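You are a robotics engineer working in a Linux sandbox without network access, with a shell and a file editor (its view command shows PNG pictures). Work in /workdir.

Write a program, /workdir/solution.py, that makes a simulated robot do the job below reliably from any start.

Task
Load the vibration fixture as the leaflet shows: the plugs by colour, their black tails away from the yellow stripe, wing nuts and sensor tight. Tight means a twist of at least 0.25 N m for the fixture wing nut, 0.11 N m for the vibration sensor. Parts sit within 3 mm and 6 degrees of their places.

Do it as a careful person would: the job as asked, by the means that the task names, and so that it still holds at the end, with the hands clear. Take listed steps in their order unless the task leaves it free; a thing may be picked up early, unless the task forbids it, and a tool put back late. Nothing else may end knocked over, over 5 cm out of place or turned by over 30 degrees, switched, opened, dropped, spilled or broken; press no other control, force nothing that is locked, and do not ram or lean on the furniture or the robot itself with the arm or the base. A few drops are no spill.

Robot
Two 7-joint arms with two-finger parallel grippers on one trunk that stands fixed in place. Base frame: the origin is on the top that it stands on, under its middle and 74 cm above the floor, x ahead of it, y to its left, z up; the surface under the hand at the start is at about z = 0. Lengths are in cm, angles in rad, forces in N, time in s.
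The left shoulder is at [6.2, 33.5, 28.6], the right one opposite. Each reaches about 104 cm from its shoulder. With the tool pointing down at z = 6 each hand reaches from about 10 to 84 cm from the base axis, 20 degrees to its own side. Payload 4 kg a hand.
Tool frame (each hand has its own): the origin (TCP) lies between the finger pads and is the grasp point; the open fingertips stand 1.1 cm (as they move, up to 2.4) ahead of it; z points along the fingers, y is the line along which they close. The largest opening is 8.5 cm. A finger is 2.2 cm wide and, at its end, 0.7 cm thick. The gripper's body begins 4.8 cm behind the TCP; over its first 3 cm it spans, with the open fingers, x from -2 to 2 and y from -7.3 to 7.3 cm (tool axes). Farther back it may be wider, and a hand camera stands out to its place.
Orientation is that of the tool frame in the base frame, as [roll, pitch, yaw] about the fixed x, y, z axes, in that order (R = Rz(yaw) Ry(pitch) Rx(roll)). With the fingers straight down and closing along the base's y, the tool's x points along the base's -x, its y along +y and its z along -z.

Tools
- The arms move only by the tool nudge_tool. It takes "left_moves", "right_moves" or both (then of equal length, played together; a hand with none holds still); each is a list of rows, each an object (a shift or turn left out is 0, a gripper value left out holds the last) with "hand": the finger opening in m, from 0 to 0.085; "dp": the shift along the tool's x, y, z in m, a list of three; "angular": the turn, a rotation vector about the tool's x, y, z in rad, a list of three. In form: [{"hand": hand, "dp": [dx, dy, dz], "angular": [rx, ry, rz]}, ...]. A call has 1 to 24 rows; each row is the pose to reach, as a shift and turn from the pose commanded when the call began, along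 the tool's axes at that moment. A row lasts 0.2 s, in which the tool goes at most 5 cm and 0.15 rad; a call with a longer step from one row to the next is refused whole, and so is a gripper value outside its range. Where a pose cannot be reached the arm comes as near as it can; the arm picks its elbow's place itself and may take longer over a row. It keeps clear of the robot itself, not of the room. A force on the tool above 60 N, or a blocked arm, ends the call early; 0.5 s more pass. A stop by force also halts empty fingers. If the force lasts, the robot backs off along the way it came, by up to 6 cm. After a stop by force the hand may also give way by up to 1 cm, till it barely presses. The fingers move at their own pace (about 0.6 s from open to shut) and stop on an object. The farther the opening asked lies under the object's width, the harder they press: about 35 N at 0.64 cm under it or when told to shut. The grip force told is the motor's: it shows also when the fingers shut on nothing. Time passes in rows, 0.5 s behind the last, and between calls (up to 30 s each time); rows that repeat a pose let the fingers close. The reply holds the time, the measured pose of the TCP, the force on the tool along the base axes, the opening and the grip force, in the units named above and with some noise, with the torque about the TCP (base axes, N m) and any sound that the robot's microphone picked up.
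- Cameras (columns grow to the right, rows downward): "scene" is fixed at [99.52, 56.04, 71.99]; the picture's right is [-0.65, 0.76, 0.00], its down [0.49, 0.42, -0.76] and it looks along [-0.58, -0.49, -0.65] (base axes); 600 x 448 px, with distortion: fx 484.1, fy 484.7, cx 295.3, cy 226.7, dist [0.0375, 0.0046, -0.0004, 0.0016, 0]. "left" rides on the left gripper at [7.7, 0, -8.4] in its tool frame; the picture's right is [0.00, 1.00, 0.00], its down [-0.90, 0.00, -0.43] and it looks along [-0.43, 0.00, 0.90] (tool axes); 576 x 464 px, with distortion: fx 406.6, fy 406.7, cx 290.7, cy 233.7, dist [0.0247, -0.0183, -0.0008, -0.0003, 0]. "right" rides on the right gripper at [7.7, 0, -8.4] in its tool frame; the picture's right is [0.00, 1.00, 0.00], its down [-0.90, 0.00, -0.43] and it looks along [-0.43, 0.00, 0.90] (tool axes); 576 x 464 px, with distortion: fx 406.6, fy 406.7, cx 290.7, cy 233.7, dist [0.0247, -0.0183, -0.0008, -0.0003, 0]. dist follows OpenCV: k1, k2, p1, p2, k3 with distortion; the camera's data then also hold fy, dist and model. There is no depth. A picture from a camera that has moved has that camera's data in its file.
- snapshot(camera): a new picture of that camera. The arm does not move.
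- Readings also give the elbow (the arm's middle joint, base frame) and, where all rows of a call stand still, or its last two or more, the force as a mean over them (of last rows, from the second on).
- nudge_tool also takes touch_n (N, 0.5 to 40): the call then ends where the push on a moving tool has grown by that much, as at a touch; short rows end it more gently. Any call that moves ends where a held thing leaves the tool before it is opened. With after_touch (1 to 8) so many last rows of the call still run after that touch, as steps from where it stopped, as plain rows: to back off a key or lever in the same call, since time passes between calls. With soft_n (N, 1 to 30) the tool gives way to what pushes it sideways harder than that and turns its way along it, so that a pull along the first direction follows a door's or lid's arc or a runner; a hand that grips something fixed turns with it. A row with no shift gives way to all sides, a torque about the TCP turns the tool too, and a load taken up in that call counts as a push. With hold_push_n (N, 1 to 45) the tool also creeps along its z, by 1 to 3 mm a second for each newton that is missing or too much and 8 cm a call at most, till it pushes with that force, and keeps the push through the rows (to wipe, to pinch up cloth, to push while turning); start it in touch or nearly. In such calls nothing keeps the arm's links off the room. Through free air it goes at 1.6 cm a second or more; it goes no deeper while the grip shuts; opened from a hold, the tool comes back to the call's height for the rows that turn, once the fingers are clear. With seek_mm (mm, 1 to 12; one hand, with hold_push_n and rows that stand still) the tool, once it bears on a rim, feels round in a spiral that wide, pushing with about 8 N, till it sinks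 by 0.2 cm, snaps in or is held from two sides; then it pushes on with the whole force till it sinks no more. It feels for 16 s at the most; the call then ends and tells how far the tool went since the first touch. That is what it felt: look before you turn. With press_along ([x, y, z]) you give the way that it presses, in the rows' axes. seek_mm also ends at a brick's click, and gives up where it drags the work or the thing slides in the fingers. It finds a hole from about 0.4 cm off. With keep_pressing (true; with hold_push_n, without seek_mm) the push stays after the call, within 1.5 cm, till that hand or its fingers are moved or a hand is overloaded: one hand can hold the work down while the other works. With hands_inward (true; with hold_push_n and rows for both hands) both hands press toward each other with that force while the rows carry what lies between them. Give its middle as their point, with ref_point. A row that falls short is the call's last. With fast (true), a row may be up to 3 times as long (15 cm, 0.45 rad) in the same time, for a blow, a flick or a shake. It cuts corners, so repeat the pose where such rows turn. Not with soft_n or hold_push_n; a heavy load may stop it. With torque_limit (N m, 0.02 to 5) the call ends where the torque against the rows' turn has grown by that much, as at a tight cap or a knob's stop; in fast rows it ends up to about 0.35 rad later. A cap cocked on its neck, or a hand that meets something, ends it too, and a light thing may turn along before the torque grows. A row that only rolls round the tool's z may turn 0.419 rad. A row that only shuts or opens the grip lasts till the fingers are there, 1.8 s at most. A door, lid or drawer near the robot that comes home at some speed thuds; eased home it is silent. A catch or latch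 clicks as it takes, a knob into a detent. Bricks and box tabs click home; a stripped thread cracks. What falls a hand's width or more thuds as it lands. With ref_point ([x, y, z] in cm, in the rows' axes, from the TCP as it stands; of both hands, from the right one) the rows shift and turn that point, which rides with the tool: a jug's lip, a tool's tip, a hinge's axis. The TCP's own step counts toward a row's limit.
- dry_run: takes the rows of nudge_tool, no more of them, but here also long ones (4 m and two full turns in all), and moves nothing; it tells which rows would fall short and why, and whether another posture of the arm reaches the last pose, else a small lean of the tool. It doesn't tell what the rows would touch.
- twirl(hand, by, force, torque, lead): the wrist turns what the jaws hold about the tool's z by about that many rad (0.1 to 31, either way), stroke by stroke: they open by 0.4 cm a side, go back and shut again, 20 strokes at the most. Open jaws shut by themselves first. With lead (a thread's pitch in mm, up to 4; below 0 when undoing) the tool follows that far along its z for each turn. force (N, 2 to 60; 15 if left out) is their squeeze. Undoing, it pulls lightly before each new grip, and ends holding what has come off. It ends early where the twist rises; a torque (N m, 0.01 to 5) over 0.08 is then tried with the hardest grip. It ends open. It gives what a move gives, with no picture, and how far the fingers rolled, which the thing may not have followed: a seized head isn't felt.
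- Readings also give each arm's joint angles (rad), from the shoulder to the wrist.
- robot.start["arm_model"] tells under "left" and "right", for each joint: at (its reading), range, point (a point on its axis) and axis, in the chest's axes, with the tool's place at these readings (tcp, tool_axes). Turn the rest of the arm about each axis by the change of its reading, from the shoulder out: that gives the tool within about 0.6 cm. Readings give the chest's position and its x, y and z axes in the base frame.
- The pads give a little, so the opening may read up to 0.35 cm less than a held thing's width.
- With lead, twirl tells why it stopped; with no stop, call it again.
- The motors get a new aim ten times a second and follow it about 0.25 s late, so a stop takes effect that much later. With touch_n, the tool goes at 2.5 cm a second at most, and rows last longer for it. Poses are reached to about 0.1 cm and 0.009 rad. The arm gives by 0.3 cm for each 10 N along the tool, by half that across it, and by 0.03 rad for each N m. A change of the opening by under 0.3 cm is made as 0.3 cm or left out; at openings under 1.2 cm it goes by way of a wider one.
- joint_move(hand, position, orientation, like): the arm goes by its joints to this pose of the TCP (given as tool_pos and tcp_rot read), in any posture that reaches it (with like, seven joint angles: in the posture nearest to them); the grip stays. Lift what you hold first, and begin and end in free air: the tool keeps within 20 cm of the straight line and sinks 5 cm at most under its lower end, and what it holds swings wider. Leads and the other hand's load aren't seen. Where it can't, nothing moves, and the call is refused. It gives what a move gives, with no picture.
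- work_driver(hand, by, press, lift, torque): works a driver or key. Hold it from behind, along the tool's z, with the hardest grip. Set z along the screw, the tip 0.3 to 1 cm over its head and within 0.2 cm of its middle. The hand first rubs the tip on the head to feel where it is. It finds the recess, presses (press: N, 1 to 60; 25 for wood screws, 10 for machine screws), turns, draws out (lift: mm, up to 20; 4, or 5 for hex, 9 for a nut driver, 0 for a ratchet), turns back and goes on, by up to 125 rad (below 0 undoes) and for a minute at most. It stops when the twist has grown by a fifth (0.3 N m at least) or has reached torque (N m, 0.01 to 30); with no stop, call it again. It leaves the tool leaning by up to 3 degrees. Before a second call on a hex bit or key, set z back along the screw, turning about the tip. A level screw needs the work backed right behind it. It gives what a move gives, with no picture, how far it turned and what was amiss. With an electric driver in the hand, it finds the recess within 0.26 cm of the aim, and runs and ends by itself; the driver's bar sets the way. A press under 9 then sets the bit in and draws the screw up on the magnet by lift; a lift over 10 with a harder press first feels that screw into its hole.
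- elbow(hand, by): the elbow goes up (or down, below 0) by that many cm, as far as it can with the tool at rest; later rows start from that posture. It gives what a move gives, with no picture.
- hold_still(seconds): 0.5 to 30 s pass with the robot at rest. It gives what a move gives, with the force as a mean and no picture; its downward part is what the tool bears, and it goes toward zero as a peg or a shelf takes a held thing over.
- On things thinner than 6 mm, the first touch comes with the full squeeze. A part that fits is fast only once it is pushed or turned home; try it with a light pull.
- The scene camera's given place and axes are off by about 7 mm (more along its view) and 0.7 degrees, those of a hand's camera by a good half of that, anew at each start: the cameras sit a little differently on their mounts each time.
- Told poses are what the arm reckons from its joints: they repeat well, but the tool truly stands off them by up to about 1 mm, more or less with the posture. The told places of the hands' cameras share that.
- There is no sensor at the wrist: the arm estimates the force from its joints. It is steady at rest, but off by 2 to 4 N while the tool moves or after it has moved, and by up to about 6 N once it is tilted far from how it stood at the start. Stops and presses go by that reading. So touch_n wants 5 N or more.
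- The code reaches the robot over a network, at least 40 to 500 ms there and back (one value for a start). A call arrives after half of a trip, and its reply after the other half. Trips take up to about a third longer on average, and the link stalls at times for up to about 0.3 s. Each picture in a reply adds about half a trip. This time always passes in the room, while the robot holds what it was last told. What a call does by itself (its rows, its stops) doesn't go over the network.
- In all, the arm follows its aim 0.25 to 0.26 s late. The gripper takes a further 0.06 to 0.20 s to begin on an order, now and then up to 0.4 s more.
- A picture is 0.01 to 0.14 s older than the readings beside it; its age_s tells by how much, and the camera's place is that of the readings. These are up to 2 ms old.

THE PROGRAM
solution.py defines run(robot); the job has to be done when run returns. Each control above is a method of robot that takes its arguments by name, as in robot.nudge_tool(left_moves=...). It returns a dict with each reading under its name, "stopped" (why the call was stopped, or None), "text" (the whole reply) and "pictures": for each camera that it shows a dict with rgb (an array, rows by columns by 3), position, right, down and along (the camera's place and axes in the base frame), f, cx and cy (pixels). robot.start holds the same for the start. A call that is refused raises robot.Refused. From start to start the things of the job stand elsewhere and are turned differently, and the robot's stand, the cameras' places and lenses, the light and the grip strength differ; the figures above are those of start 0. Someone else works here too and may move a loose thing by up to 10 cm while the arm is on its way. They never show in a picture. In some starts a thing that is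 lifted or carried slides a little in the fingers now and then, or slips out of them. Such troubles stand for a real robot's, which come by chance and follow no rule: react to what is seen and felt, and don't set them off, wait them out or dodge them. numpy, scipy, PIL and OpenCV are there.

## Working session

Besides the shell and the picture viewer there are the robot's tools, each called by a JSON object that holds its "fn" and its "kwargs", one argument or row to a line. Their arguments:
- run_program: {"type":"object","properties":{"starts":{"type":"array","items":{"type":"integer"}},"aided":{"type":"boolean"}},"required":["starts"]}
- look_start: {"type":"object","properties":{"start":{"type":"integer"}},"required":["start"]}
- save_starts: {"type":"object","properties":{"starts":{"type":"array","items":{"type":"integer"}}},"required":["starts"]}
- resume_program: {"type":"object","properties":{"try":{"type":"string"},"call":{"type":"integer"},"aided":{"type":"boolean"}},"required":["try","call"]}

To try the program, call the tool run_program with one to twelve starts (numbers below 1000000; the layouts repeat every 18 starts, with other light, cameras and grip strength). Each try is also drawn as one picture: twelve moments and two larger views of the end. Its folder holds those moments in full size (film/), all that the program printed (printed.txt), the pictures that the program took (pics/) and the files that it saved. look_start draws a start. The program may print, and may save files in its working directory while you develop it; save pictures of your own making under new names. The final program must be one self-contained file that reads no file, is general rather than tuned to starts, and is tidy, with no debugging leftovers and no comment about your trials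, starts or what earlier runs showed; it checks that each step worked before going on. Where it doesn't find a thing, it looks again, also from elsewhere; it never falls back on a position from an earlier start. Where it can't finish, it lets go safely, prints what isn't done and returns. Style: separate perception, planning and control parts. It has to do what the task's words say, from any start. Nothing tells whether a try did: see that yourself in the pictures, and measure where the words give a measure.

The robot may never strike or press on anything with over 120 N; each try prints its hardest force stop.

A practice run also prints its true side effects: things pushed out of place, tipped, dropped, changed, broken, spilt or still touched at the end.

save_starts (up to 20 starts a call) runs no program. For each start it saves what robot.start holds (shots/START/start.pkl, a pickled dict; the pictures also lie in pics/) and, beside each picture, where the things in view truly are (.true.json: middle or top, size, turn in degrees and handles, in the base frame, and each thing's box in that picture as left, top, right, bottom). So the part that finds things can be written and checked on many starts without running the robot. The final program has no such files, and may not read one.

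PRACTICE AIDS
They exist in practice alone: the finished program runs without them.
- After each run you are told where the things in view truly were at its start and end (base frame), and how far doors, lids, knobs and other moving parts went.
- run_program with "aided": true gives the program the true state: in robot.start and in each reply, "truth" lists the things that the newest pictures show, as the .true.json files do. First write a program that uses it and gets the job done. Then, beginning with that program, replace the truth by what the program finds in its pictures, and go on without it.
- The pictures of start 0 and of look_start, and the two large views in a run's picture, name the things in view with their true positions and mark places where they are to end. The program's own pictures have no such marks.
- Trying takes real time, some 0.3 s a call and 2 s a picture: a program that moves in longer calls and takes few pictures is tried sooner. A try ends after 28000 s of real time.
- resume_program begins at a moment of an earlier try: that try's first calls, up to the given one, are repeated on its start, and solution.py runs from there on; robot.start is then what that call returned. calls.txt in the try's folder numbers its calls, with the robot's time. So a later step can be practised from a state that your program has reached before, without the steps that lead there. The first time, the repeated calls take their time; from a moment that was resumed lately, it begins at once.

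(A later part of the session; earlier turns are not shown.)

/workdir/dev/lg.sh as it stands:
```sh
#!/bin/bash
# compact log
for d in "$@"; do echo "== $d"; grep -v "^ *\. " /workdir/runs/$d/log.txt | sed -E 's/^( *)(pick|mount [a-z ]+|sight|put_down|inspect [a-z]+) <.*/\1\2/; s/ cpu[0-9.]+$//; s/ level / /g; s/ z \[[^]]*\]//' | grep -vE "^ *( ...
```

{"fn": "run_program", "kwargs": {
  "starts": [1,5,6,9,10,12,16,17],
  "aided": true
}}

```text
start 1: the program ran to its end; ended at 1112 s after 609 calls; force stops 0; side effects: none; picture: runs/028_start1/film.png
truly, at the start (base frame, cm): fixture base middle [50.3, 19.0, 5.7], turned -64.0 degrees; plug saddle middle [75.6, 19.4, 1.8], turned 6.0 degrees; blue field plug middle [37.4, 5.3, 1.4], turned -179.0 degrees; orange field plug middle [33.2, 16.6, 1.4], turned 133.0 degrees; grey field plug middle [18.2, 19.0, 1.4], turned 141.0 degrees; plug saddle middle [79.1, 6.7, 1.8], turned 175.0 degrees; grey field plug middle [28.2, 4.2, 1.4], turned -179.0 degrees; blue field plug middle [14.5, 5.8, 1.4], turned -133.0 degrees; orange field plug middle [38.7, -8.9, 1.4], turned -141.0 degrees; clamp bar middle [81.4, -5.1, 1.0], turned 170.0 degrees; fixture wing nut middle [65.0, 11.6, 0.9], turned -15.0 degrees; fixture wing nut middle [58.8, -8.2, 0.9], turned -126.0 degrees; vibration sensor middle [48.8, 3.0, 0.9], turned 31.0 degrees; leaflet middle [51.3, -25.8, 13.3], turned 176.0 degrees
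truly, at the end (base frame, cm): fixture base middle [50.3, 19.0, 5.7], turned -65.0 degrees; plug saddle middle [50.3, 18.9, 3.2], turned -65.0 degrees; blue field plug middle [49.4, 23.6, 3.6], turned -65.0 degrees; orange field plug middle [53.4, 15.3, 7.2], turned -65.0 degrees; grey field plug middle [49.4, 23.6, 7.2], turned -65.0 degrees; plug saddle middle [50.3, 19.0, 6.8], turned 115.0 degrees; grey field plug middle [53.3, 15.2, 3.6], turned -65.0 degrees; blue field plug middle [51.3, 19.5, 7.2], turned -65.0 degrees; orange field plug middle [51.4, 19.5, 3.6], turned -65.0 degrees; clamp bar middle [50.4, 19.0, 9.6], turned -65.0 degrees; fixture wing nut middle [46.6, 27.0, 10.9], turned 24.0 degrees; fixture wing nut middle [54.1, 11.1, 10.9], turned -95.0 degrees; vibration sensor middle [50.4, 19.0, 11.4], turned 152.0 degrees; patch chart middle [47.0, -50.1, 13.3], turned 0.0 degrees
Looking for it: the blue plug slipped out of the fingers.
Looking for it: the orange plug slipped out of the fingers.
Looking for it: the orange plug slipped out of the fingers.
Looking for it: the wing nut slipped out of the fingers.

start 5: the program ran to its end; ended at 1145 s after 593 calls; force stops 0; side effects: none; picture: runs/028_start5/film.png
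truly, at the start (base frame, cm): fixture base middle [51.6, 19.5, 5.7], turned 114.0 degrees; plug saddle middle [78.2, 13.2, 1.8], turned -37.0 degrees; blue field plug middle [34.0, 13.0, 1.4], turned 68.0 degrees; orange field plug middle [23.9, 4.9, 1.4], turned 99.0 degrees; grey field plug middle [20.0, 22.1, 1.4], turned -61.0 degrees; plug saddle middle [72.0, 1.3, 1.8], turned 180.0 degrees; grey field plug middle [24.6, -9.1, 1.4], turned 176.0 degrees; blue field plug middle [11.9, -8.9, 1.4], turned -118.0 degrees; orange field plug middle [30.2, -10.1, 1.4], turned -165.0 degrees; clamp bar middle [79.1, -8.3, 1.0], turned -159.0 degrees; fixture wing nut middle [55.0, -0.5, 0.9], turned -23.0 degrees; fixture wing nut middle [61.0, -10.5, 0.9], turned 125.0 degrees; vibration sensor middle [40.4, -1.6, 0.9], turned 59.0 degrees; leaflet middle [46.8, -27.2, 13.3], turned -179.0 degrees
truly, at the end (base frame, cm): fixture base middle [51.6, 19.5, 5.7], turned 114.0 degrees; plug saddle middle [51.7, 19.4, 6.8], turned -65.0 degrees; blue field plug middle [52.5, 14.8, 3.6], turned 114.0 degrees; orange field plug middle [50.6, 19.1, 3.6], turned 114.0 degrees; grey field plug middle [52.5, 14.7, 7.2], turned 114.0 degrees; plug saddle middle [51.7, 19.5, 3.2], turned 114.0 degrees; grey field plug middle [48.7, 23.2, 3.6], turned 114.0 degrees; blue field plug middle [50.6, 18.9, 7.2], turned 115.0 degrees; orange field plug middle [48.7, 23.2, 7.2], turned 113.0 degrees; clamp bar middle [51.7, 19.5, 9.6], turned -66.0 degrees; fixture wing nut middle [55.2, 11.5, 10.9], turned -157.0 degrees; fixture wing nut middle [48.0, 27.5, 10.9], turned 76.0 degrees; vibration sensor middle [51.7, 19.5, 11.4], turned -96.0 degrees; patch chart middle [42.0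, -50.1, 13.3], turned 0.0 degrees
Looking for it: the saddle slipped out of the fingers.
Looking for it: the orange plug slipped out of the fingers.
Looking for it: the orange plug slipped out of the fingers.
Looking for it: the sensor slipped out of the fingers.

start 6: the program ran to its end; ended at 1503 s after 789 calls; force stops 0; side effects: none; picture: runs/028_start6/film.png
truly, at the start (base frame, cm): fixture base middle [45.3, 17.3, 5.7], turned 64.0 degrees; plug saddle middle [74.7, 19.6, 1.8], turned -44.0 degrees; blue field plug middle [31.5, 12.1, 1.4], turned -168.0 degrees; orange field plug middle [17.7, 14.3, 1.4], turned -59.0 degrees; grey field plug middle [8.7, -9.0, 1.4], turned 14.0 degrees; plug saddle middle [78.7, 2.1, 1.8], turned 157.0 degrees; grey field plug middle [17.5, -17.5, 1.4], turned 140.0 degrees; blue field plug middle [18.8, -4.1, 1.4], turned 173.0 degrees; orange field plug middle [34.7, -4.8, 1.4], turned -88.0 degrees; clamp bar middle [59.2, 8.1, 1.0], turned -87.0 degrees; fixture wing nut middle [56.1, -6.3, 0.9], turned 58.0 degrees; fixture wing nut middle [41.4, 1.6, 0.9], turned 74.0 degrees; vibration sensor middle [38.3, -12.7, 0.9], turned 149.0 degrees; leaflet middle [48.0, -26.9, 13.3], turned -180.0 degrees
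truly, at the end (base frame, cm): fixture base middle [45.3, 17.3, 5.7], turned 65.0 degrees; plug saddle middle [45.4, 17.3, 3.2], turned -116.0 degrees; blue field plug middle [42.3, 13.7, 3.6], turned -116.0 degrees; orange field plug middle [44.3, 17.8, 3.6], turned 64.0 degrees; grey field plug middle [42.3, 13.5, 7.2], turned 64.0 degrees; plug saddle middle [45.4, 17.2, 6.8], turned 65.0 degrees; grey field plug middle [46.3, 22.0, 3.6], turned 65.0 degrees; blue field plug middle [44.3, 17.7, 7.2], turned 65.0 degrees; orange field plug middle [46.2, 21.8, 7.2], turned 65.0 degrees; clamp bar middle [45.4, 17.3, 9.6], turned -115.0 degrees; fixture wing nut middle [41.5, 9.3, 10.9], turned 34.0 degrees; fixture wing nut middle [49.1, 25.2, 10.9], turned 42.0 degrees; vibration sensor middle [45.5, 9.2, 3.0], turned 72.0 degrees; patch chart middle [42.0, -50.1, 13.3], turned 0.0 degrees
Looking for it: the blue plug slipped out of the fingers.
Looking for it: the blue plug slipped out of the fingers.
Looking for it: the saddle slipped out of the fingers.
Looking for it: the saddle slipped out of the fingers.
Looking for it: the saddle slipped out of the fingers.
Looking for it: the wing nut slipped out of the fingers.
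Looking for it: the sensor slipped out of the fingers.
Stopped: no way was found to take a sensor to its seat. Not done: vibration sensor.

start 9: the program ran to its end; ended at 1529 s after 693 calls; force stops 0; side effects: none; picture: runs/028_start9/film.png
truly, at the start (base frame, cm): fixture base middle [48.0, 5.0, 5.7], turned -180.0 degrees; plug saddle middle [71.5, 25.7, 1.8], turned -161.0 degrees; blue field plug middle [41.3, 24.8, 1.4], turned 93.0 degrees; orange field plug middle [23.5, 8.0, 1.4], turned 122.0 degrees; grey field plug middle [27.1, 19.7, 1.4], turned -83.0 degrees; plug saddle middle [73.7, 8.9, 1.8], turned -173.0 degrees; grey field plug middle [23.2, -8.8, 1.4], turned -168.0 degrees; blue field plug middle [11.2, 8.5, 1.4], turned -61.0 degrees; orange field plug middle [32.2, -1.4, 1.4], turned -12.0 degrees; clamp bar middle [74.1, -21.7, 1.0], turned 112.0 degrees; fixture wing nut middle [63.0, -0.9, 0.9], turned 157.0 degrees; fixture wing nut middle [53.5, -5.0, 0.9], turned 22.0 degrees; vibration sensor middle [41.4, -8.3, 0.9], turned 180.0 degrees; leaflet middle [42.7, -26.7, 13.3], turned 178.0 degrees; patch chart middle [42.0, -50.1, 13.3], turned 0.0 degrees
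truly, at the end (base frame, cm): fixture base middle [48.0, 5.0, 5.7], turned 180.0 degrees; plug saddle middle [48.1, 5.0, 3.2], turned 180.0 degrees; blue field plug middle [52.7, 3.8, 3.6], turned -180.0 degrees; orange field plug middle [48.1, 3.8, 3.6], turned 180.0 degrees; grey field plug middle [43.5, 3.9, 3.6], turned -180.0 degrees; plug saddle middle [48.1, 5.0, 6.8], turned 180.0 degrees; grey field plug middle [52.7, 3.8, 7.2], turned 180.0 degrees; blue field plug middle [48.1, 3.8, 7.2], turned 180.0 degrees; orange field plug middle [43.5, 3.8, 7.2], turned -180.0 degrees; clamp bar middle [48.0, 5.1, 9.6], turned 180.0 degrees; fixture wing nut middle [39.2, 5.0, 10.9], turned -33.0 degrees; fixture wing nut middle [56.8, 5.0, 10.9], turned 2.0 degrees; vibration sensor middle [48.0, 5.1, 11.4], turned -54.0 degrees; patch chart middle [42.0, -50.1, 13.3], turned 0.0 degrees
Looking for it: the saddle slipped out of the fingers.
Looking for it: the saddle slipped out of the fingers.
Looking for it: the blue plug slipped out of the fingers.
Looking for it: the blue plug slipped out of the fingers.
Looking for it: the sensor slipped out of the fingers.
Looking for it: the sensor slipped out of the fingers.
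Looking for it: the sensor slipped out of the fingers.

start 10: the program ran to its end; ended at 1018 s after 542 calls; force stops 0; side effects: none; picture: runs/028_start10/film.png
truly, at the start (base frame, cm): fixture base middle [50.0, 13.6, 5.7], turned -104.0 degrees; plug saddle middle [75.0, 20.8, 1.8], turned -10.0 degrees; blue field plug middle [37.7, 7.5, 1.4], turned 6.0 degrees; orange field plug middle [24.5, 11.9, 1.4], turned -139.0 degrees; grey field plug middle [13.6, 6.2, 1.4], turned 63.0 degrees; plug saddle middle [74.7, -10.6, 1.8], turned 164.0 degrees; grey field plug middle [26.9, -7.7, 1.4], turned 175.0 degrees; blue field plug middle [11.9, -3.6, 1.4], turned -158.0 degrees; orange field plug middle [35.8, -4.4, 1.4], turned 130.0 degrees; clamp bar middle [74.2, 2.0, 1.0], turned 18.0 degrees; fixture wing nut middle [57.4, -6.8, 0.9], turned 132.0 degrees; fixture wing nut middle [49.8, -7.3, 0.9], turned 47.0 degrees; vibration sensor middle [43.8, -5.2, 0.9], turned -76.0 degrees; leaflet middle [46.8, -27.1, 13.3], turned 180.0 degrees; patch chart middle [42.0, -50.1, 13.3], turned 0.0 degrees
truly, at the end (base frame, cm): fixture base middle [50.0, 13.6, 5.7], turned -104.0 degrees; plug saddle middle [50.0, 13.6, 3.2], turned 76.0 degrees; blue field plug middle [51.3, 13.4, 7.2], turned -105.0 degrees; orange field plug middle [51.2, 13.4, 3.6], turned -104.0 degrees; grey field plug middle [52.5, 17.9, 7.2], turned -104.0 degrees; plug saddle middle [50.1, 13.7, 6.8], turned -104.0 degrees; grey field plug middle [50.1, 8.8, 3.6], turned -104.0 degrees; blue field plug middle [52.4, 17.8, 3.6], turned -104.0 degrees; orange field plug middle [50.2, 9.0, 7.2], turned -104.0 degrees; clamp bar middle [50.1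, 13.7, 9.6], turned 76.0 degrees; fixture wing nut middle [52.2, 22.1, 10.9], turned -164.0 degrees; fixture wing nut middle [47.8, 5.1, 10.9], turned 20.0 degrees; vibration sensor middle [50.1, 13.7, 11.4], turned 136.0 degrees; patch chart middle [42.0, -50.1, 13.3], turned 0.0 degrees
Looking for it: the orange plug slipped out of the fingers.

start 12: the program ran to its end; ended at 1166 s after 620 calls; force stops 0; side effects: none; picture: runs/028_start12/film.png
truly, at the start (base frame, cm): fixture base middle [47.8, 12.4, 5.7], turned -115.0 degrees; plug saddle middle [74.7, 15.2, 1.8], turned -87.0 degrees; blue field plug middle [30.3, 7.1, 1.4], turned -68.0 degrees; orange field plug middle [24.5, 22.2, 1.4], turned -63.0 degrees; grey field plug middle [16.5, 18.4, 1.4], turned -1.0 degrees; plug saddle middle [65.2, 5.0, 1.8], turned -99.0 degrees; grey field plug middle [22.2, -5.7, 1.4], turned 173.0 degrees; blue field plug middle [13.7, 3.8, 1.4], turned -36.0 degrees; orange field plug middle [31.9, -3.2, 1.4], turned 170.0 degrees; clamp bar middle [77.0, -11.1, 1.0], turned 3.0 degrees; fixture wing nut middle [58.6, -11.3, 0.9], turned 58.0 degrees; fixture wing nut middle [42.1, -11.3, 0.9], turned 167.0 degrees; vibration sensor middle [49.4, -5.3, 0.9], turned 102.0 degrees; leaflet middle [41.6, -27.3, 13.3], turned 180.0 degrees
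truly, at the end (base frame, cm): fixture base middle [47.8, 12.4, 5.7], turned -115.0 degrees; plug saddle middle [47.8, 12.5, 6.8], turned 65.0 degrees; blue field plug middle [50.9, 16.2, 3.6], turned -115.0 degrees; orange field plug middle [48.9, 12.0, 3.6], turned -114.0 degrees; grey field plug middle [50.9, 16.1, 7.2], turned -115.0 degrees; plug saddle middle [47.8, 12.5, 3.2], turned 65.0 degrees; grey field plug middle [47.0, 7.8, 3.6], turned -114.0 degrees; blue field plug middle [48.9, 11.9, 7.2], turned -115.0 degrees; orange field plug middle [47.0, 7.8, 7.2], turned -115.0 degrees; clamp bar middle [47.9, 12.5, 9.6], turned 65.0 degrees; fixture wing nut middle [51.5, 20.4, 10.9], turned 34.0 degrees; fixture wing nut middle [44.1, 4.4, 10.9], turned 37.0 degrees; vibration sensor middle [47.9, 12.5, 11.4], turned 67.0 degrees; patch chart middle [42.0, -50.1, 13.3], turned 0.0 degrees
Looking for it: the blue plug slipped out of the fingers.
Looking for it: the blue plug slipped out of the fingers.
Looking for it: the orange plug slipped out of the fingers.
Looking for it: the grey plug slipped out of the fingers.
Looking for it: the grey plug slipped out of the fingers.
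Looking for it: the blue plug slipped out of the fingers.

start 16: the program ran to its end; ended at 1724 s after 999 calls; force stops 0; side effects: none; picture: runs/028_start16/film.png
truly, at the start (base frame, cm): fixture base middle [38.3, 15.7, 5.7], turned -100.0 degrees; plug saddle middle [56.1, 19.0, 1.8], turned -67.0 degrees; blue field plug middle [34.6, 0.1, 1.4], turned -89.0 degrees; orange field plug middle [21.2, 8.6, 1.4], turned 171.0 degrees; grey field plug middle [20.7, 17.9, 1.4], turned -113.0 degrees; plug saddle middle [60.8, 0.4, 1.8], turned 157.0 degrees; grey field plug middle [13.5, 6.7, 1.4], turned -161.0 degrees; blue field plug middle [14.0, -6.1, 1.4], turned -138.0 degrees; orange field plug middle [27.6, -9.2, 1.4], turned -142.0 degrees; clamp bar middle [65.3, -10.7, 1.0], turned -172.0 degrees; fixture wing nut middle [51.0, -10.3, 0.9], turned -55.0 degrees; fixture wing nut middle [45.3, -8.3, 0.9], turned -1.0 degrees; vibration sensor middle [42.4, -2.1, 0.9], turned 94.0 degrees; leaflet middle [42.0, -26.4, 13.3], turned 180.0 degrees
truly, at the end (base frame, cm): fixture base middle [38.3, 15.7, 5.7], turned -100.0 degrees; plug saddle middle [38.3, 15.7, 6.8], turned 79.0 degrees; blue field plug middle [39.5, 15.5, 7.2], turned -101.0 degrees; orange field plug middle [39.5, 15.5, 3.6], turned -100.0 degrees; grey field plug middle [38.7, 10.9, 3.6], turned -100.0 degrees; plug saddle middle [38.3, 15.7, 3.2], turned -100.0 degrees; grey field plug middle [40.4, 20.0, 7.2], turned -101.0 degrees; blue field plug middle [40.3, 20.0, 3.6], turned -100.0 degrees; orange field plug middle [38.7, 10.9, 7.2], turned -101.0 degrees; clamp bar middle [38.4, 15.8, 9.6], turned -100.0 degrees; fixture wing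 nut middle [39.9, 24.4, 11.6], turned 56.0 degrees; fixture wing nut middle [40.0, 24.4, 13.2], turned 50.0 degrees; vibration sensor middle [42.4, -2.1, 0.9], turned 94.0 degrees; patch chart middle [37.0, -50.1, 13.3], turned 0.0 degrees
Looking for it: the orange plug slipped out of the fingers.
Looking for it: the saddle slipped out of the fingers.
Looking for it: the wing nut slipped out of the fingers.
Looking for it: the wing nut slipped out of the fingers.
Looking for it: the wing nut slipped out of the fingers.
Trying again: the left wing nut did not go onto its seat.
Trying again: the left wing nut did not go onto its seat.
Trying again: the left wing nut did not go onto its seat.
Looking for it: the wing nut slipped out of the fingers.
Trying again: the left wing nut did not go onto its seat.
Looking for it: the wing nut slipped out of the fingers.
Stopped: no way was found to take a wing nut to its seat. Not done: left wing nut, right wing nut, vibration sensor.

start 17: the program ran to its end; ended at 1278 s after 685 calls; force stops 0; side effects: none; picture: runs/028_start17/film.png
truly, at the start (base frame, cm): fixture base middle [50.4, 9.9, 5.7], turned -117.0 degrees; plug saddle middle [68.2, 24.2, 1.8], turned -118.0 degrees; blue field plug middle [34.6, 13.7, 1.4], turned -78.0 degrees; orange field plug middle [24.2, 15.4, 1.4], turned 150.0 degrees; grey field plug middle [14.2, 17.2, 1.4], turned 111.0 degrees; plug saddle middle [74.4, 3.5, 1.8], turned 160.0 degrees; grey field plug middle [23.4, -6.1, 1.4], turned 169.0 degrees; blue field plug middle [13.9, -2.2, 1.4], turned 84.0 degrees; orange field plug middle [30.3, -3.9, 1.4], turned 174.0 degrees; clamp bar middle [71.9, -6.2, 1.0], turned 177.0 degrees; fixture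 wing nut middle [58.4, -10.2, 0.9], turned -58.0 degrees; fixture wing nut middle [35.4, -12.4, 0.9], turned -69.0 degrees; vibration sensor middle [41.4, -10.7, 0.9], turned 25.0 degrees; leaflet middle [48.1, -26.6, 13.3], turned -180.0 degrees
truly, at the end (base frame, cm): fixture base middle [50.4, 9.9, 5.7], turned -117.0 degrees; plug saddle middle [50.3, 9.9, 3.2], turned 63.0 degrees; blue field plug middle [53.5, 13.5, 3.6], turned -117.0 degrees; orange field plug middle [51.4, 9.3, 3.6], turned -117.0 degrees; grey field plug middle [49.4, 5.2, 3.6], turned -117.0 degrees; plug saddle middle [50.4, 9.9, 6.8], turned -117.0 degrees; grey field plug middle [53.7, 13.4, 7.2], turned -116.0 degrees; blue field plug middle [51.6, 9.3, 7.2], turned -117.0 degrees; orange field plug middle [49.5, 5.1, 7.2], turned -117.0 degrees; clamp bar middle [50.4, 10.0, 9.6], turned -117.0 degrees; fixture wing nut middle [54.4, 17.8, 10.9], turned -155.0 degrees; fixture wing nut middle [46.4, 2.0, 10.9], turned -82.0 degrees; vibration sensor middle [50.4, 10.0, 11.4], turned 94.0 degrees; patch chart middle [42.0, -50.1, 13.3], turned 0.0 degrees
Looking for it: the orange plug slipped out of the fingers.
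Looking for it: the grey plug slipped out of the fingers.
Looking for it: the wing nut slipped out of the fingers.
Looking for it: the wing nut slipped out of the fingers.
Looking for it: the wing nut slipped out of the fingers.
Looking for it: the wing nut slipped out of the fingers.
Trying again: the left arm could not get to its place (no clear way).
```

```bash
cd /workdir && dev/lg.sh 028_start16 | awk '/wing nut/{c=1} c' | sed -E 's/next_transfer \[[^]]*\] -> //; s/ d\[[^]]*\] r\[[^]]*\]//; s/ sup[0-9.]+ TRUE/ TRUE/' | grep -vE "track_fixture.*True|put_down$|recognise.*True|=> put_back True|^put_back" | cut -c1-200 | head -n 90
```

```text
[left wing nut,<T left <wing nut [50.96, -10.39, 0.85] yaw -145.0 t0 s0.91/0.75> grip [0.0, 0.0, -0.11] to [57.2, 3.4, 0.4] upright st0.0 c6.1>] 
[left wing nut,<T left <wing nut [51.08, -10.35, 0.85] yaw -145.3 t0 s0.79/0.62> grip [0.0, 0.0, -0.11] to [57.2, 3.4, 0.4] upright st0.0 c5.5>] 
  !! Slipped the wing nut slipped out of the fingers
search left <wing nut [56.99, 3.07, 4.78] yaw -120.2 t63 s0.79/0.62> [[39.8, 24.37, 9.82]]
  relocate [v69,v70,v71] <wing nut rolled left [58.1, 4.02, 0.84] yaw 76.6 t0 s0.83/0.83> [56.99, 3.07, 4.78] [[39.8, 24.37, 9.82]] -> True  TRUE [58.1, 4.1
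[left wing nut,<T left <wing nut rolled left [58.1, 4.02, 0.84] yaw 76.6 t0 s0.83/0.83> grip [0.0, 0.0, 0.11] to [57.2, 3.4, 0.4] upright st0.0 c2.7>] 
[left wing nut,<T left <wing nut rolled left [58.11, 3.98, 0.84] yaw 77.5 t0 s0.76/0.73> grip [0.0, 0.0, 0.11] to [57.2, 3.4, 0.4] upright st0.0 c2.1>] 
  !! Slipped the wing nut slipped out of the fingers
search left <wing nut rolled left [56.87, 3.88, 4.62] yaw 3.1 t41 s0.76/0.73> [[39.8, 24.37, 9.82]]
  relocate [v74,v75,v76] <wing nut rolled right [59.09, 4.27, 0.84] yaw -25.2 t0 s0.85/0.67> [56.87, 3.88, 4.62] [[39.8, 24.37, 9.82]] -> True  TRUE [59.1, 4.3, 0
[left wing nut,<T left <wing nut rolled right [59.09, 4.27, 0.84] yaw -25.2 t0 s0.85/0.67> grip [0.0, 0.0, -0.11] to [57.2, 3.4, 0.4] upright st0.0 c2.6>] 
[left wing nut,<T left <wing nut rolled right [59.05, 4.3, 0.84] yaw -25.3 t0 s0.77/0.69> grip [0.0, 0.0, -0.11] to [57.2, 3.4, 0.4] upright st0.0 c2.0>] 
[left wing nut,<T left <wing nut upright [57.0, 3.0, 1.01] yaw -30.0 t0 s0.77/0.69> grip [0.0, 0.0, 0.0, 0.0, 1.69] to [39.8, 24.4, 9.8] seat st3.1 c2.4>] 
[left wing nut,<T left <wing nut upright [57.47, 3.1, 1.01] yaw 70.5 t0 s0.54/0.77> grip [0.0, 0.0, 0.0, 0.0, 1.69] to [39.8, 24.4, 9.8] seat st3.1 c2.4>] 
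mount left wing nut
    track_held v81 <wing nut upright [39.81, 24.29, 14.35] yaw 49.7 t0 s0.54/0.62> -> True  TRUE [39.8, 24.4, 14.4] yaw 51.0 tilt 1
  start_on left [39.92, 24.28, 9.82]
    !! Slipped the wing nut slipped out of the fingers
  !! Slipped the wing nut slipped out of the fingers
search left <wing nut upright [39.92, 24.23, 13.12] yaw 49.6 t0 s0.54/0.62> [[39.92, 24.28, 9.82]]
  relocate [v82,v83,v84] <wing nut upright [39.92, 24.23, 13.12] yaw 49.6 t0 s0.54/0.62> [39.92, 24.23, 13.12] [[39.92, 24.28, 9.82]] -> False  TRUE [39.9, 24.4, 11
  relocate [v85,v86,v87] <wing nut upright [39.92, 24.23, 13.12] yaw 49.6 t0 s0.54/0.62> [38.31, 15.63, 5.75] [[39.92, 24.28, 9.82]] -> False  TRUE [39.9, 24.4, 11.
  relocate [v88,v89,v90] <wing nut upright [39.92, 24.23, 13.12] yaw 49.6 t0 s0.54/0.62> [39.92, 24.23, 13.12] [[39.92, 24.28, 9.82]] -> False  TRUE [39.9, 24.4, 11
  relocate [v91,v92,v93] <wing nut upright [39.92, 24.23, 13.12] yaw 49.6 t0 s0.54/0.62> [38.31, 15.63, 5.75] [[39.92, 24.28, 9.82]] -> False  TRUE [39.9, 24.4, 11.
    take_stock [v94,v95,v96,v97,v98,v99,v100,v101,v102] -> None 
[left wing nut,<T left <wing nut [45.3, -8.42, 0.85] yaw -91.1 t0 s0.95/0.83> grip [0.0, 0.0, 0.0] to [53.2, -4.6, 0.4] upright st0.0 c2.6>] 
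[left wing nut,<T left <wing nut [45.29, -8.24, 0.85] yaw -91.0 t0 s0.76/0.61> grip [0.0, 0.0, 0.0] to [53.2, -4.6, 0.4] upright st0.0 c2.0>] 
[left wing nut,<T left <wing nut upright [53.0, -5.0, 1.01] yaw -30.0 t0 s0.76/0.61> grip [0.0, 0.0, 0.0, 0.0, 1.69] to [39.9, 24.3, 9.8] seat st3.1 c2.4>] 
[left wing nut,<T left <wing nut upright [53.19, -4.64, 1.01] yaw 148.7 t0 s0.66/0.83> grip [0.0, 3.14, 0.0, 0.0, 1.69] to [39.9, 24.3, 9.8] seat st3.1 c1.9>] 
mount left wing nut
    track_held v107 <wing nut upright [39.9, 24.28, 14.4] yaw -100.3 t0 s0.66/0.52> -> True  TRUE [39.9, 24.4, 14.4] yaw 80.0 tilt 1
  start_on left [39.93, 24.3, 9.82]
  => start_on False
    track_held v108 <wing nut upright [39.87, 24.32, 14.33] yaw -100.5 t0 s0.66/0.56> -> True  TRUE [39.8, 24.5, 14.4] yaw 80.0 tilt 0
  start_on left [39.91, 24.33, 9.82]
  => start_on False
    track_held v109 <wing nut upright [39.98, 24.3, 14.33] yaw -100.7 t0 s0.66/0.52> -> True  TRUE [39.9, 24.5, 14.4] yaw 79.0 tilt 1
  start_on left [39.92, 24.15, 9.82]
  => start_on False
    track_held v110 <wing nut upright [39.96, 24.32, 14.33] yaw -100.5 t0 s0.66/0.52> -> True  TRUE [39.9, 24.5, 14.4] yaw 80.0 tilt 0
  start_on left [40.02, 24.22, 9.82]
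  => start_on False
    track_held v111 <wing nut upright [39.91, 24.27, 14.33] yaw -100.5 t0 s0.66/0.48> -> True  TRUE [39.9, 24.5, 14.4] yaw 80.0 tilt 1
  start_on left [40.06, 24.32, 9.82]
  => start_on False
    track_held v112 <wing nut upright [39.96, 24.27, 14.39] yaw -100.8 t0 s0.66/0.53> -> True  TRUE [39.9, 24.5, 14.5] yaw 79.0 tilt 0
  start_on left [39.97, 24.43, 9.82]
  => start_on False
    track_held v113 <wing nut upright [39.92, 24.23, 14.39] yaw -98.5 t0 s0.66/0.27> -> True  TRUE [39.8, 24.2, 14.8] yaw 84.0 tilt 29
  start_on left [39.8, 24.38, 9.82]
  => start_on False
    track_held v114 <wing nut upright [39.68, 24.37, 14.25] yaw -99.4 t0 s0.66/0.33> -> True  TRUE [39.6, 24.3, 14.6] yaw 84.0 tilt 28
  start_on left [39.8, 24.25, 9.82]
  => start_on False
  !! Trouble the left wing nut did not go onto its seat
[left wing nut,<T right <wing nut upright [53.19, -4.64, 1.01] yaw 148.7 t0 s0.66/0.33> grip [0.0, 0.0, 0.0, 0.0, 1.69] to [39.9, 24.3, 9.8] seat st3.1 c2.9>] 
[left wing nut,<T left <wing nut upright [53.58, -4.82, 1.01] yaw -26.4 t0 s0.64/0.77> grip [0.0, 0.0, 0.0, 0.0, 1.69] to [39.9, 24.3, 9.8] seat st3.1 c2.4>] 
[left wing nut,<T left <wing nut upright [53.55, -4.86, 1.01] yaw -27.0 t0 s0.69/0.89> grip [0.0, 0.0, 0.0, 0.0, 1.69] to [39.9, 24.3, 9.8] seat st3.1 c1.8>] 
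mount left wing nut
    track_held v119 <wing nut upright [39.99, 24.33, 14.31] yaw 49.8 t0 s0.69/0.56> -> True  TRUE [40.0, 24.5, 14.4] yaw 50.0 tilt 0
  start_on left [39.91, 24.32, 9.82]
  => start_on False
    track_held v120 <wing nut upright [39.91, 24.31, 14.29] yaw 50.0 t0 s0.69/0.58> -> True  TRUE [39.9, 24.5, 14.3] yaw 50.0 tilt 1
  start_on left [39.96, 24.3, 9.82]
  => start_on False
    track_held v121 <wing nut upright [39.93, 24.3, 14.35] yaw 49.4 t0 s0.69/0.61> -> True  TRUE [40.0, 24.5, 14.4] yaw 49.0 tilt 2
  start_on left [40.01, 24.38, 9.82]
  => start_on False
    track_held v122 <wing nut upright [39.95, 24.28, 14.37] yaw 50.0 t0 s0.69/0.74> -> True  TRUE [39.9, 24.4, 14.4] yaw 50.0 tilt 10
  start_on left [39.89, 24.4, 9.82]
  => start_on False
    track_held v123 <wing nut upright [39.9, 24.28, 14.33] yaw 49.4 t0 s0.69/0.77> -> True  TRUE [39.9, 24.4, 14.4] yaw 50.0 tilt 9
  start_on left [39.8, 24.33, 9.82]
  => start_on False
    track_held v124 <wing nut upright [39.9, 24.23, 14.32] yaw 50.1 t0 s0.69/0.75> -> True  TRUE [39.9, 24.4, 14.4] yaw 50.0 tilt 6
  start_on left [39.82, 24.2, 9.82]
  => start_on False
    track_held v125 <wing nut upright [39.88, 24.24, 14.37] yaw 49.6 t0 s0.69/0.43> -> True  TRUE [40.0, 24.5, 14.5] yaw 50.0 tilt 1
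  start_on left [39.96, 24.17, 9.82]
  => start_on False
    track_held v126 <wing nut upright [39.9, 24.29, 14.36] yaw 49.6 t0 s0.69/0.46> -> True  TRUE [40.0, 24.5, 14.5] yaw 50.0 tilt 2
  start_on left [40.06, 24.27, 9.82]
  => start_on False
  !! Trouble the left wing nut did not go onto its seat
[left wing nut,<T right <wing nut upright [53.55, -4.86, 1.01] yaw -27.0 t0 s0.69/0.46> grip [0.0, 3.14, 0.0, 0.0, 1.69] to [39.9, 24.3, 9.8] seat st3.1 c2.9>] 
[left wing nut,<T right <wing nut upright [53.77, -4.96, 1.01] yaw -24.6 t0 s0.65/0.79> grip [0.0, 3.14, 0.0, 0.0, 1.69] to [39.9, 24.3, 9.8] seat st3.1 c2.4>] 
mount left wing nut
    track_held v129 <wing nut upright [39.88, 24.24, 14.33] yaw -69.9 t0 s0.65/0.61> -> True  TRUE [39.9, 24.3, 14.3] yaw -70.0 tilt 0
  start_on right [39.83, 24.36, 9.82]
  => start_on False
```

```bash
cd /workdir && wc -l src/*.py && cat src/5_job.py
```

```text
   406 src/1_geometry.py
   222 src/2a_view.py
   295 src/2b_find.py
   149 src/2c_scene.py
   149 src/3a_reach.py
   328 src/3b_plan.py
   115 src/4a_arm.py
   276 src/4b_work.py
   218 src/5_job.py
  2158 total
# ======================================================================================
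# The job
# ======================================================================================

# As the leaflet shows them: with the yellow stripe in front, from left to right.
PLUG_ROWS = (('blue', 'orange', 'grey'), ('grey', 'blue', 'orange'))
MOST_ROUNDS = 160


@dataclass(eq=False)
class Task:
    """One part to mount: its seat is given in the frame of the part that carries it, in all equivalent turns."""
    name: str
    shape: Shape
    carrier: object  # the task whose part carries this one; None for the base
    seat: np.ndarray
    turns: int
    part: Thing = None


def leaflet_steps():
    """The leaflet's steps in their order, each a list of tasks that may be done in any order."""
    steps = []
    for layer, (level, colours) in enumerate(zip(('lower', 'upper'), PLUG_ROWS)):
        saddle = Task(f'{level} saddle', SADDLE, None, shift(z=PLATE + layer * SLEEVE), 2)
        steps += [[saddle], [
            Task(f'{level} {colour} plug', PLUGS[colour], saddle,
                 shift(slot * POCKET_PITCH, 0, SADDLE_FLOOR + PLUG_WIDTH / 2) @ about_z(PI / 2), 1)
            for slot, colour in enumerate(colours, -1)]]
    bar = Task('clamp bar', BAR, None, shift(z=PLATE + 2 * SLEEVE), 2)
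    nuts = [Task(f'{side} wing nut', NUT, None, shift(x, 0, bar.seat[2, 3] + BAR_THICKNESS), 12)
            for side, x in (('left', -STUD_X), ('right', STUD_X))]
    return steps + [[bar], nuts, [Task('vibration sensor', SENSOR, bar, shift(z=BAR_THICKNESS), 12)]]


class Job(Worker):
    """Works through the leaflet, checking each part before going on to the next."""

    def __init__(self, robot):
        super().__init__(robot)
        self.steps = leaflet_steps()
        self.current = self.inspected = None
        self.reviewed = False

    def undone(self):
        return [task for step in self.steps for task in step if task.part is None]

    def seats(self, task):
        carrier = task.carrier.part if task.carrier else self.scene.base
        return [carrier.pose @ task.seat @ about_z(2 * PI * k / task.turns) for k in range(task.turns)]

    def loose(self, task):
        return [thing for thing in self.scene.all(task.shape) if not thing.mounted]

    def do_all(self):
        self.clear_away()
        self.get_bearings()
        for _ in range(MOST_ROUNDS):
            tasks = self.open_tasks()
            if not tasks:
                return
            try:
                self.work_on(*self.next_transfer(tasks))
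            except self.robot.Refused as refusal:
                print(f'Trying again: {refusal}.')
        raise Trouble('too many attempts were needed')

    def open_tasks(self):
        """The undone tasks of the first step that has any."""
        for step in self.steps:
            for task in step:
                self.count_if_seated(task)
            tasks = [task for task in step if task.part is None]
            if tasks:
                return tasks
        return []

    def work_on(self, task, transfer):
        """Takes a close look at the part, so that the transfer can be planned anew; after that, carries it out."""
        arm, thing = transfer.arm, transfer.thing
        inspected, self.inspected, self.current = self.inspected == (arm, thing), None, thing
        try:
            if inspected:
                self.reviewed = False
                self.carry_out(task, transfer)
            elif thing.shape in BEAMS and thing.on_mat and not self.reviewed:
                self.reviewed = True
                self.review_plugs(arm)
            else:
                self.travel(arm, self.planner.outlook(transfer), transfer.grip.opening)
                self.inspected = (arm, thing) if self.inspect(arm, thing) else None
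        except Trouble as trouble:
            print(f'Trying again: {trouble}.')
            thing.failed_grips.append(transfer.grip.name)

    def review_plugs(self, arm):
        """Looks at the top row of plugs before it is covered; a plug that has left its pocket is to do again."""
        row = [step for step in self.steps if all(task.part for task in step)][-1:]
        doubted = [task for step in row for task in step]
        for turned in (0.0, 1.6):
            for view in self.view_of(arm, self.scene.base.middle, 30, turned) if doubted else ():
                self.scene.track_fixture(view)
                doubted = [task for task in doubted if not self.seen_seated(view, task)]
        parts = [task.part for task in doubted]
        for task, part in zip(doubted, parts):
            task.part, part.mounted = None, False
        for task, part in zip(doubted, parts):
            self.search(arm, part, self.seats(task)[:1])

    def seen_seated(self, view, task):
        return self.scene.track_part(view, task.part) and self.seat_number(task, task.part) is not None

    def seat_number(self, task, thing):
        """Which of the task's equivalent seats a thing lies on, if any."""
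        misses = [apart(seat, thing.pose) for seat in self.seats(task)]
        return next((number for number, (way, angle) in enumerate(misses) if way < 0.22 and angle < 0.07), None)

    def count_if_seated(self, task):
        """Counts a task as done once a loose part has been seen to lie on its seat."""
        for thing in self.loose(task) if task.shape not in THREADS else ():
            number = self.seat_number(task, thing)
            if number is not None and task.part is None:
                thing.pose = levelled(thing.pose @ about_z(PI * number), self.seats(task)[0][2, 3])
                thing.mounted, task.part = True, thing

    def on_stud(self, task, thing):
        """Whether a thing is a nut or sensor that was seen to sit upright on the task's stud."""
        x, y, z = place_of(inverse(self.seats(task)[0]) @ thing.pose)
        return (thing.shape in THREADS and np.hypot(x, y) < 0.3 and -0.5 < z < THREADS[thing.shape].stud - 0.2
                and thing.pose[2, 2] > 0.97)

    def next_transfer(self, tasks):
        """The next move: first for a part that sits on its stud, then for the one last handled, then for any."""
        ways = []
        for task in tasks:
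            for thing in filter(lambda thing: self.on_stud(task, thing), self.loose(task)):
                thing.pose = levelled(frame(place_of(self.seats(task)[0]), thing.pose[:3, :3]), thing.pose[2, 3])
                ways.append((task, [thing], [thing.pose]))
        ways += [(task, [self.current], self.seats(task)) for task in tasks if self.current in self.loose(task)]
        ways += [(task, self.loose(task), self.seats(task)) for task in tasks]
        for task, things, seats in ways:
            transfers = list(filter(None, (self.planner.plan(thing, seats) for thing in things)))
            if transfers:
                return task, min(transfers, key=lambda transfer: transfer.cost)
        raise Trouble(f'no way was found to take a {tasks[0].shape.name} to its seat')

    def carry_out(self, task, transfer):
        """Does one transfer; a part that won't go on is put back, and one that gets away is looked for."""
        arm, thing, in_place = transfer.arm, transfer.thing, transfer.in_place
        origin = Thing(thing.shape, thing.pose, thing.rest)
        try:
            if not self.pick(transfer):
                thing.failed_grips.append(transfer.grip.name)
            elif transfer.outcome:
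                return self.put_down(transfer)
            elif self.mount(task, transfer, in_place):
                return None
        except Slipped as slip:
            print(f'Looking for it: {slip}.')
            arm.release(transfer.grip.opening + 0.6)
        except (Trouble, self.robot.Refused):
            if arm.load is not None and not self.put_back(transfer, origin):
                self.search(arm, thing, self.seats(task)[:1])
            raise
        return self.search(arm, thing, self.seats(task)[:1])

    def put_back(self, transfer, origin):
        """Returns the held part to the mat where it lay, else lets it go; tells whether it got back."""
        with suppress(Trouble, Slipped, self.robot.Refused):
            if origin.on_mat:
                self.put_down(Transfer(transfer.thing, transfer.arm, transfer.grip, origin.pose, 0.0, origin))
                return True
        self.let_go(transfer.arm)
        return False

    def mount(self, task, transfer, in_place):
        """Mounts the held part and lets go; tells whether it is tight, or is seen where it was left."""
        arm, thing = transfer.arm, transfer.thing
        seat = self.seats(task)[0] if in_place else self.bring_on(task, transfer)
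        tight = thing.shape in THREADS and self.screw_down(arm, seat, transfer.stroke)
        arm.release(transfer.grip.opening)
        arm.move(raised(arm.aim, 7))
        view, thing.pose = arm.look(), seat
        self.scene.track_fixture(view)
        if task.carrier:
            self.scene.track_part(view, task.carrier.part)
        thing.pose = min(self.seats(task), key=lambda pose: apart(pose, seat)[1])
        if tight:
            self.scene.track_turn(view, thing)
            thing.mounted, task.part = True, thing
        elif thing.shape not in THREADS and self.scene.track_part(view, thing):
            self.count_if_seated(task)
        return thing.mounted

    def bring_on(self, task, transfer):
        """Puts the held part on its seat or stud, trying beside the measured place if need be; returns the seat."""
        arm, shape = transfer.arm, transfer.thing.shape
        number = np.argmin([apart(seat, transfer.goal)[1] for seat in self.seats(task)])
        skill = self.start_on if shape in THREADS else self.slide_on if shape in BEAMS else self.lay_in
        for offset in trial_offsets(shape):
            view = self.sight(transfer, lambda: self.seats(task)[number])
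            if task.carrier:
                self.scene.track_part(view, task.carrier.part)
            seat = self.seats(task)[number]
            if skill(arm, seat @ offset):
                return seat
            arm.move(raised(seat, transfer.lead) @ inverse(arm.holds), stride=1.0)
        raise Trouble(f'the {task.name} did not go onto its seat')


def run(robot):
    job = Job(robot)
    try:
        job.do_all()
    except (Trouble, robot.Refused) as trouble:
        print(f'Stopped: {trouble}. Not done: {", ".join(task.name for task in job.undone())}.')
    with suppress(Trouble, robot.Refused):
        job.park()
```

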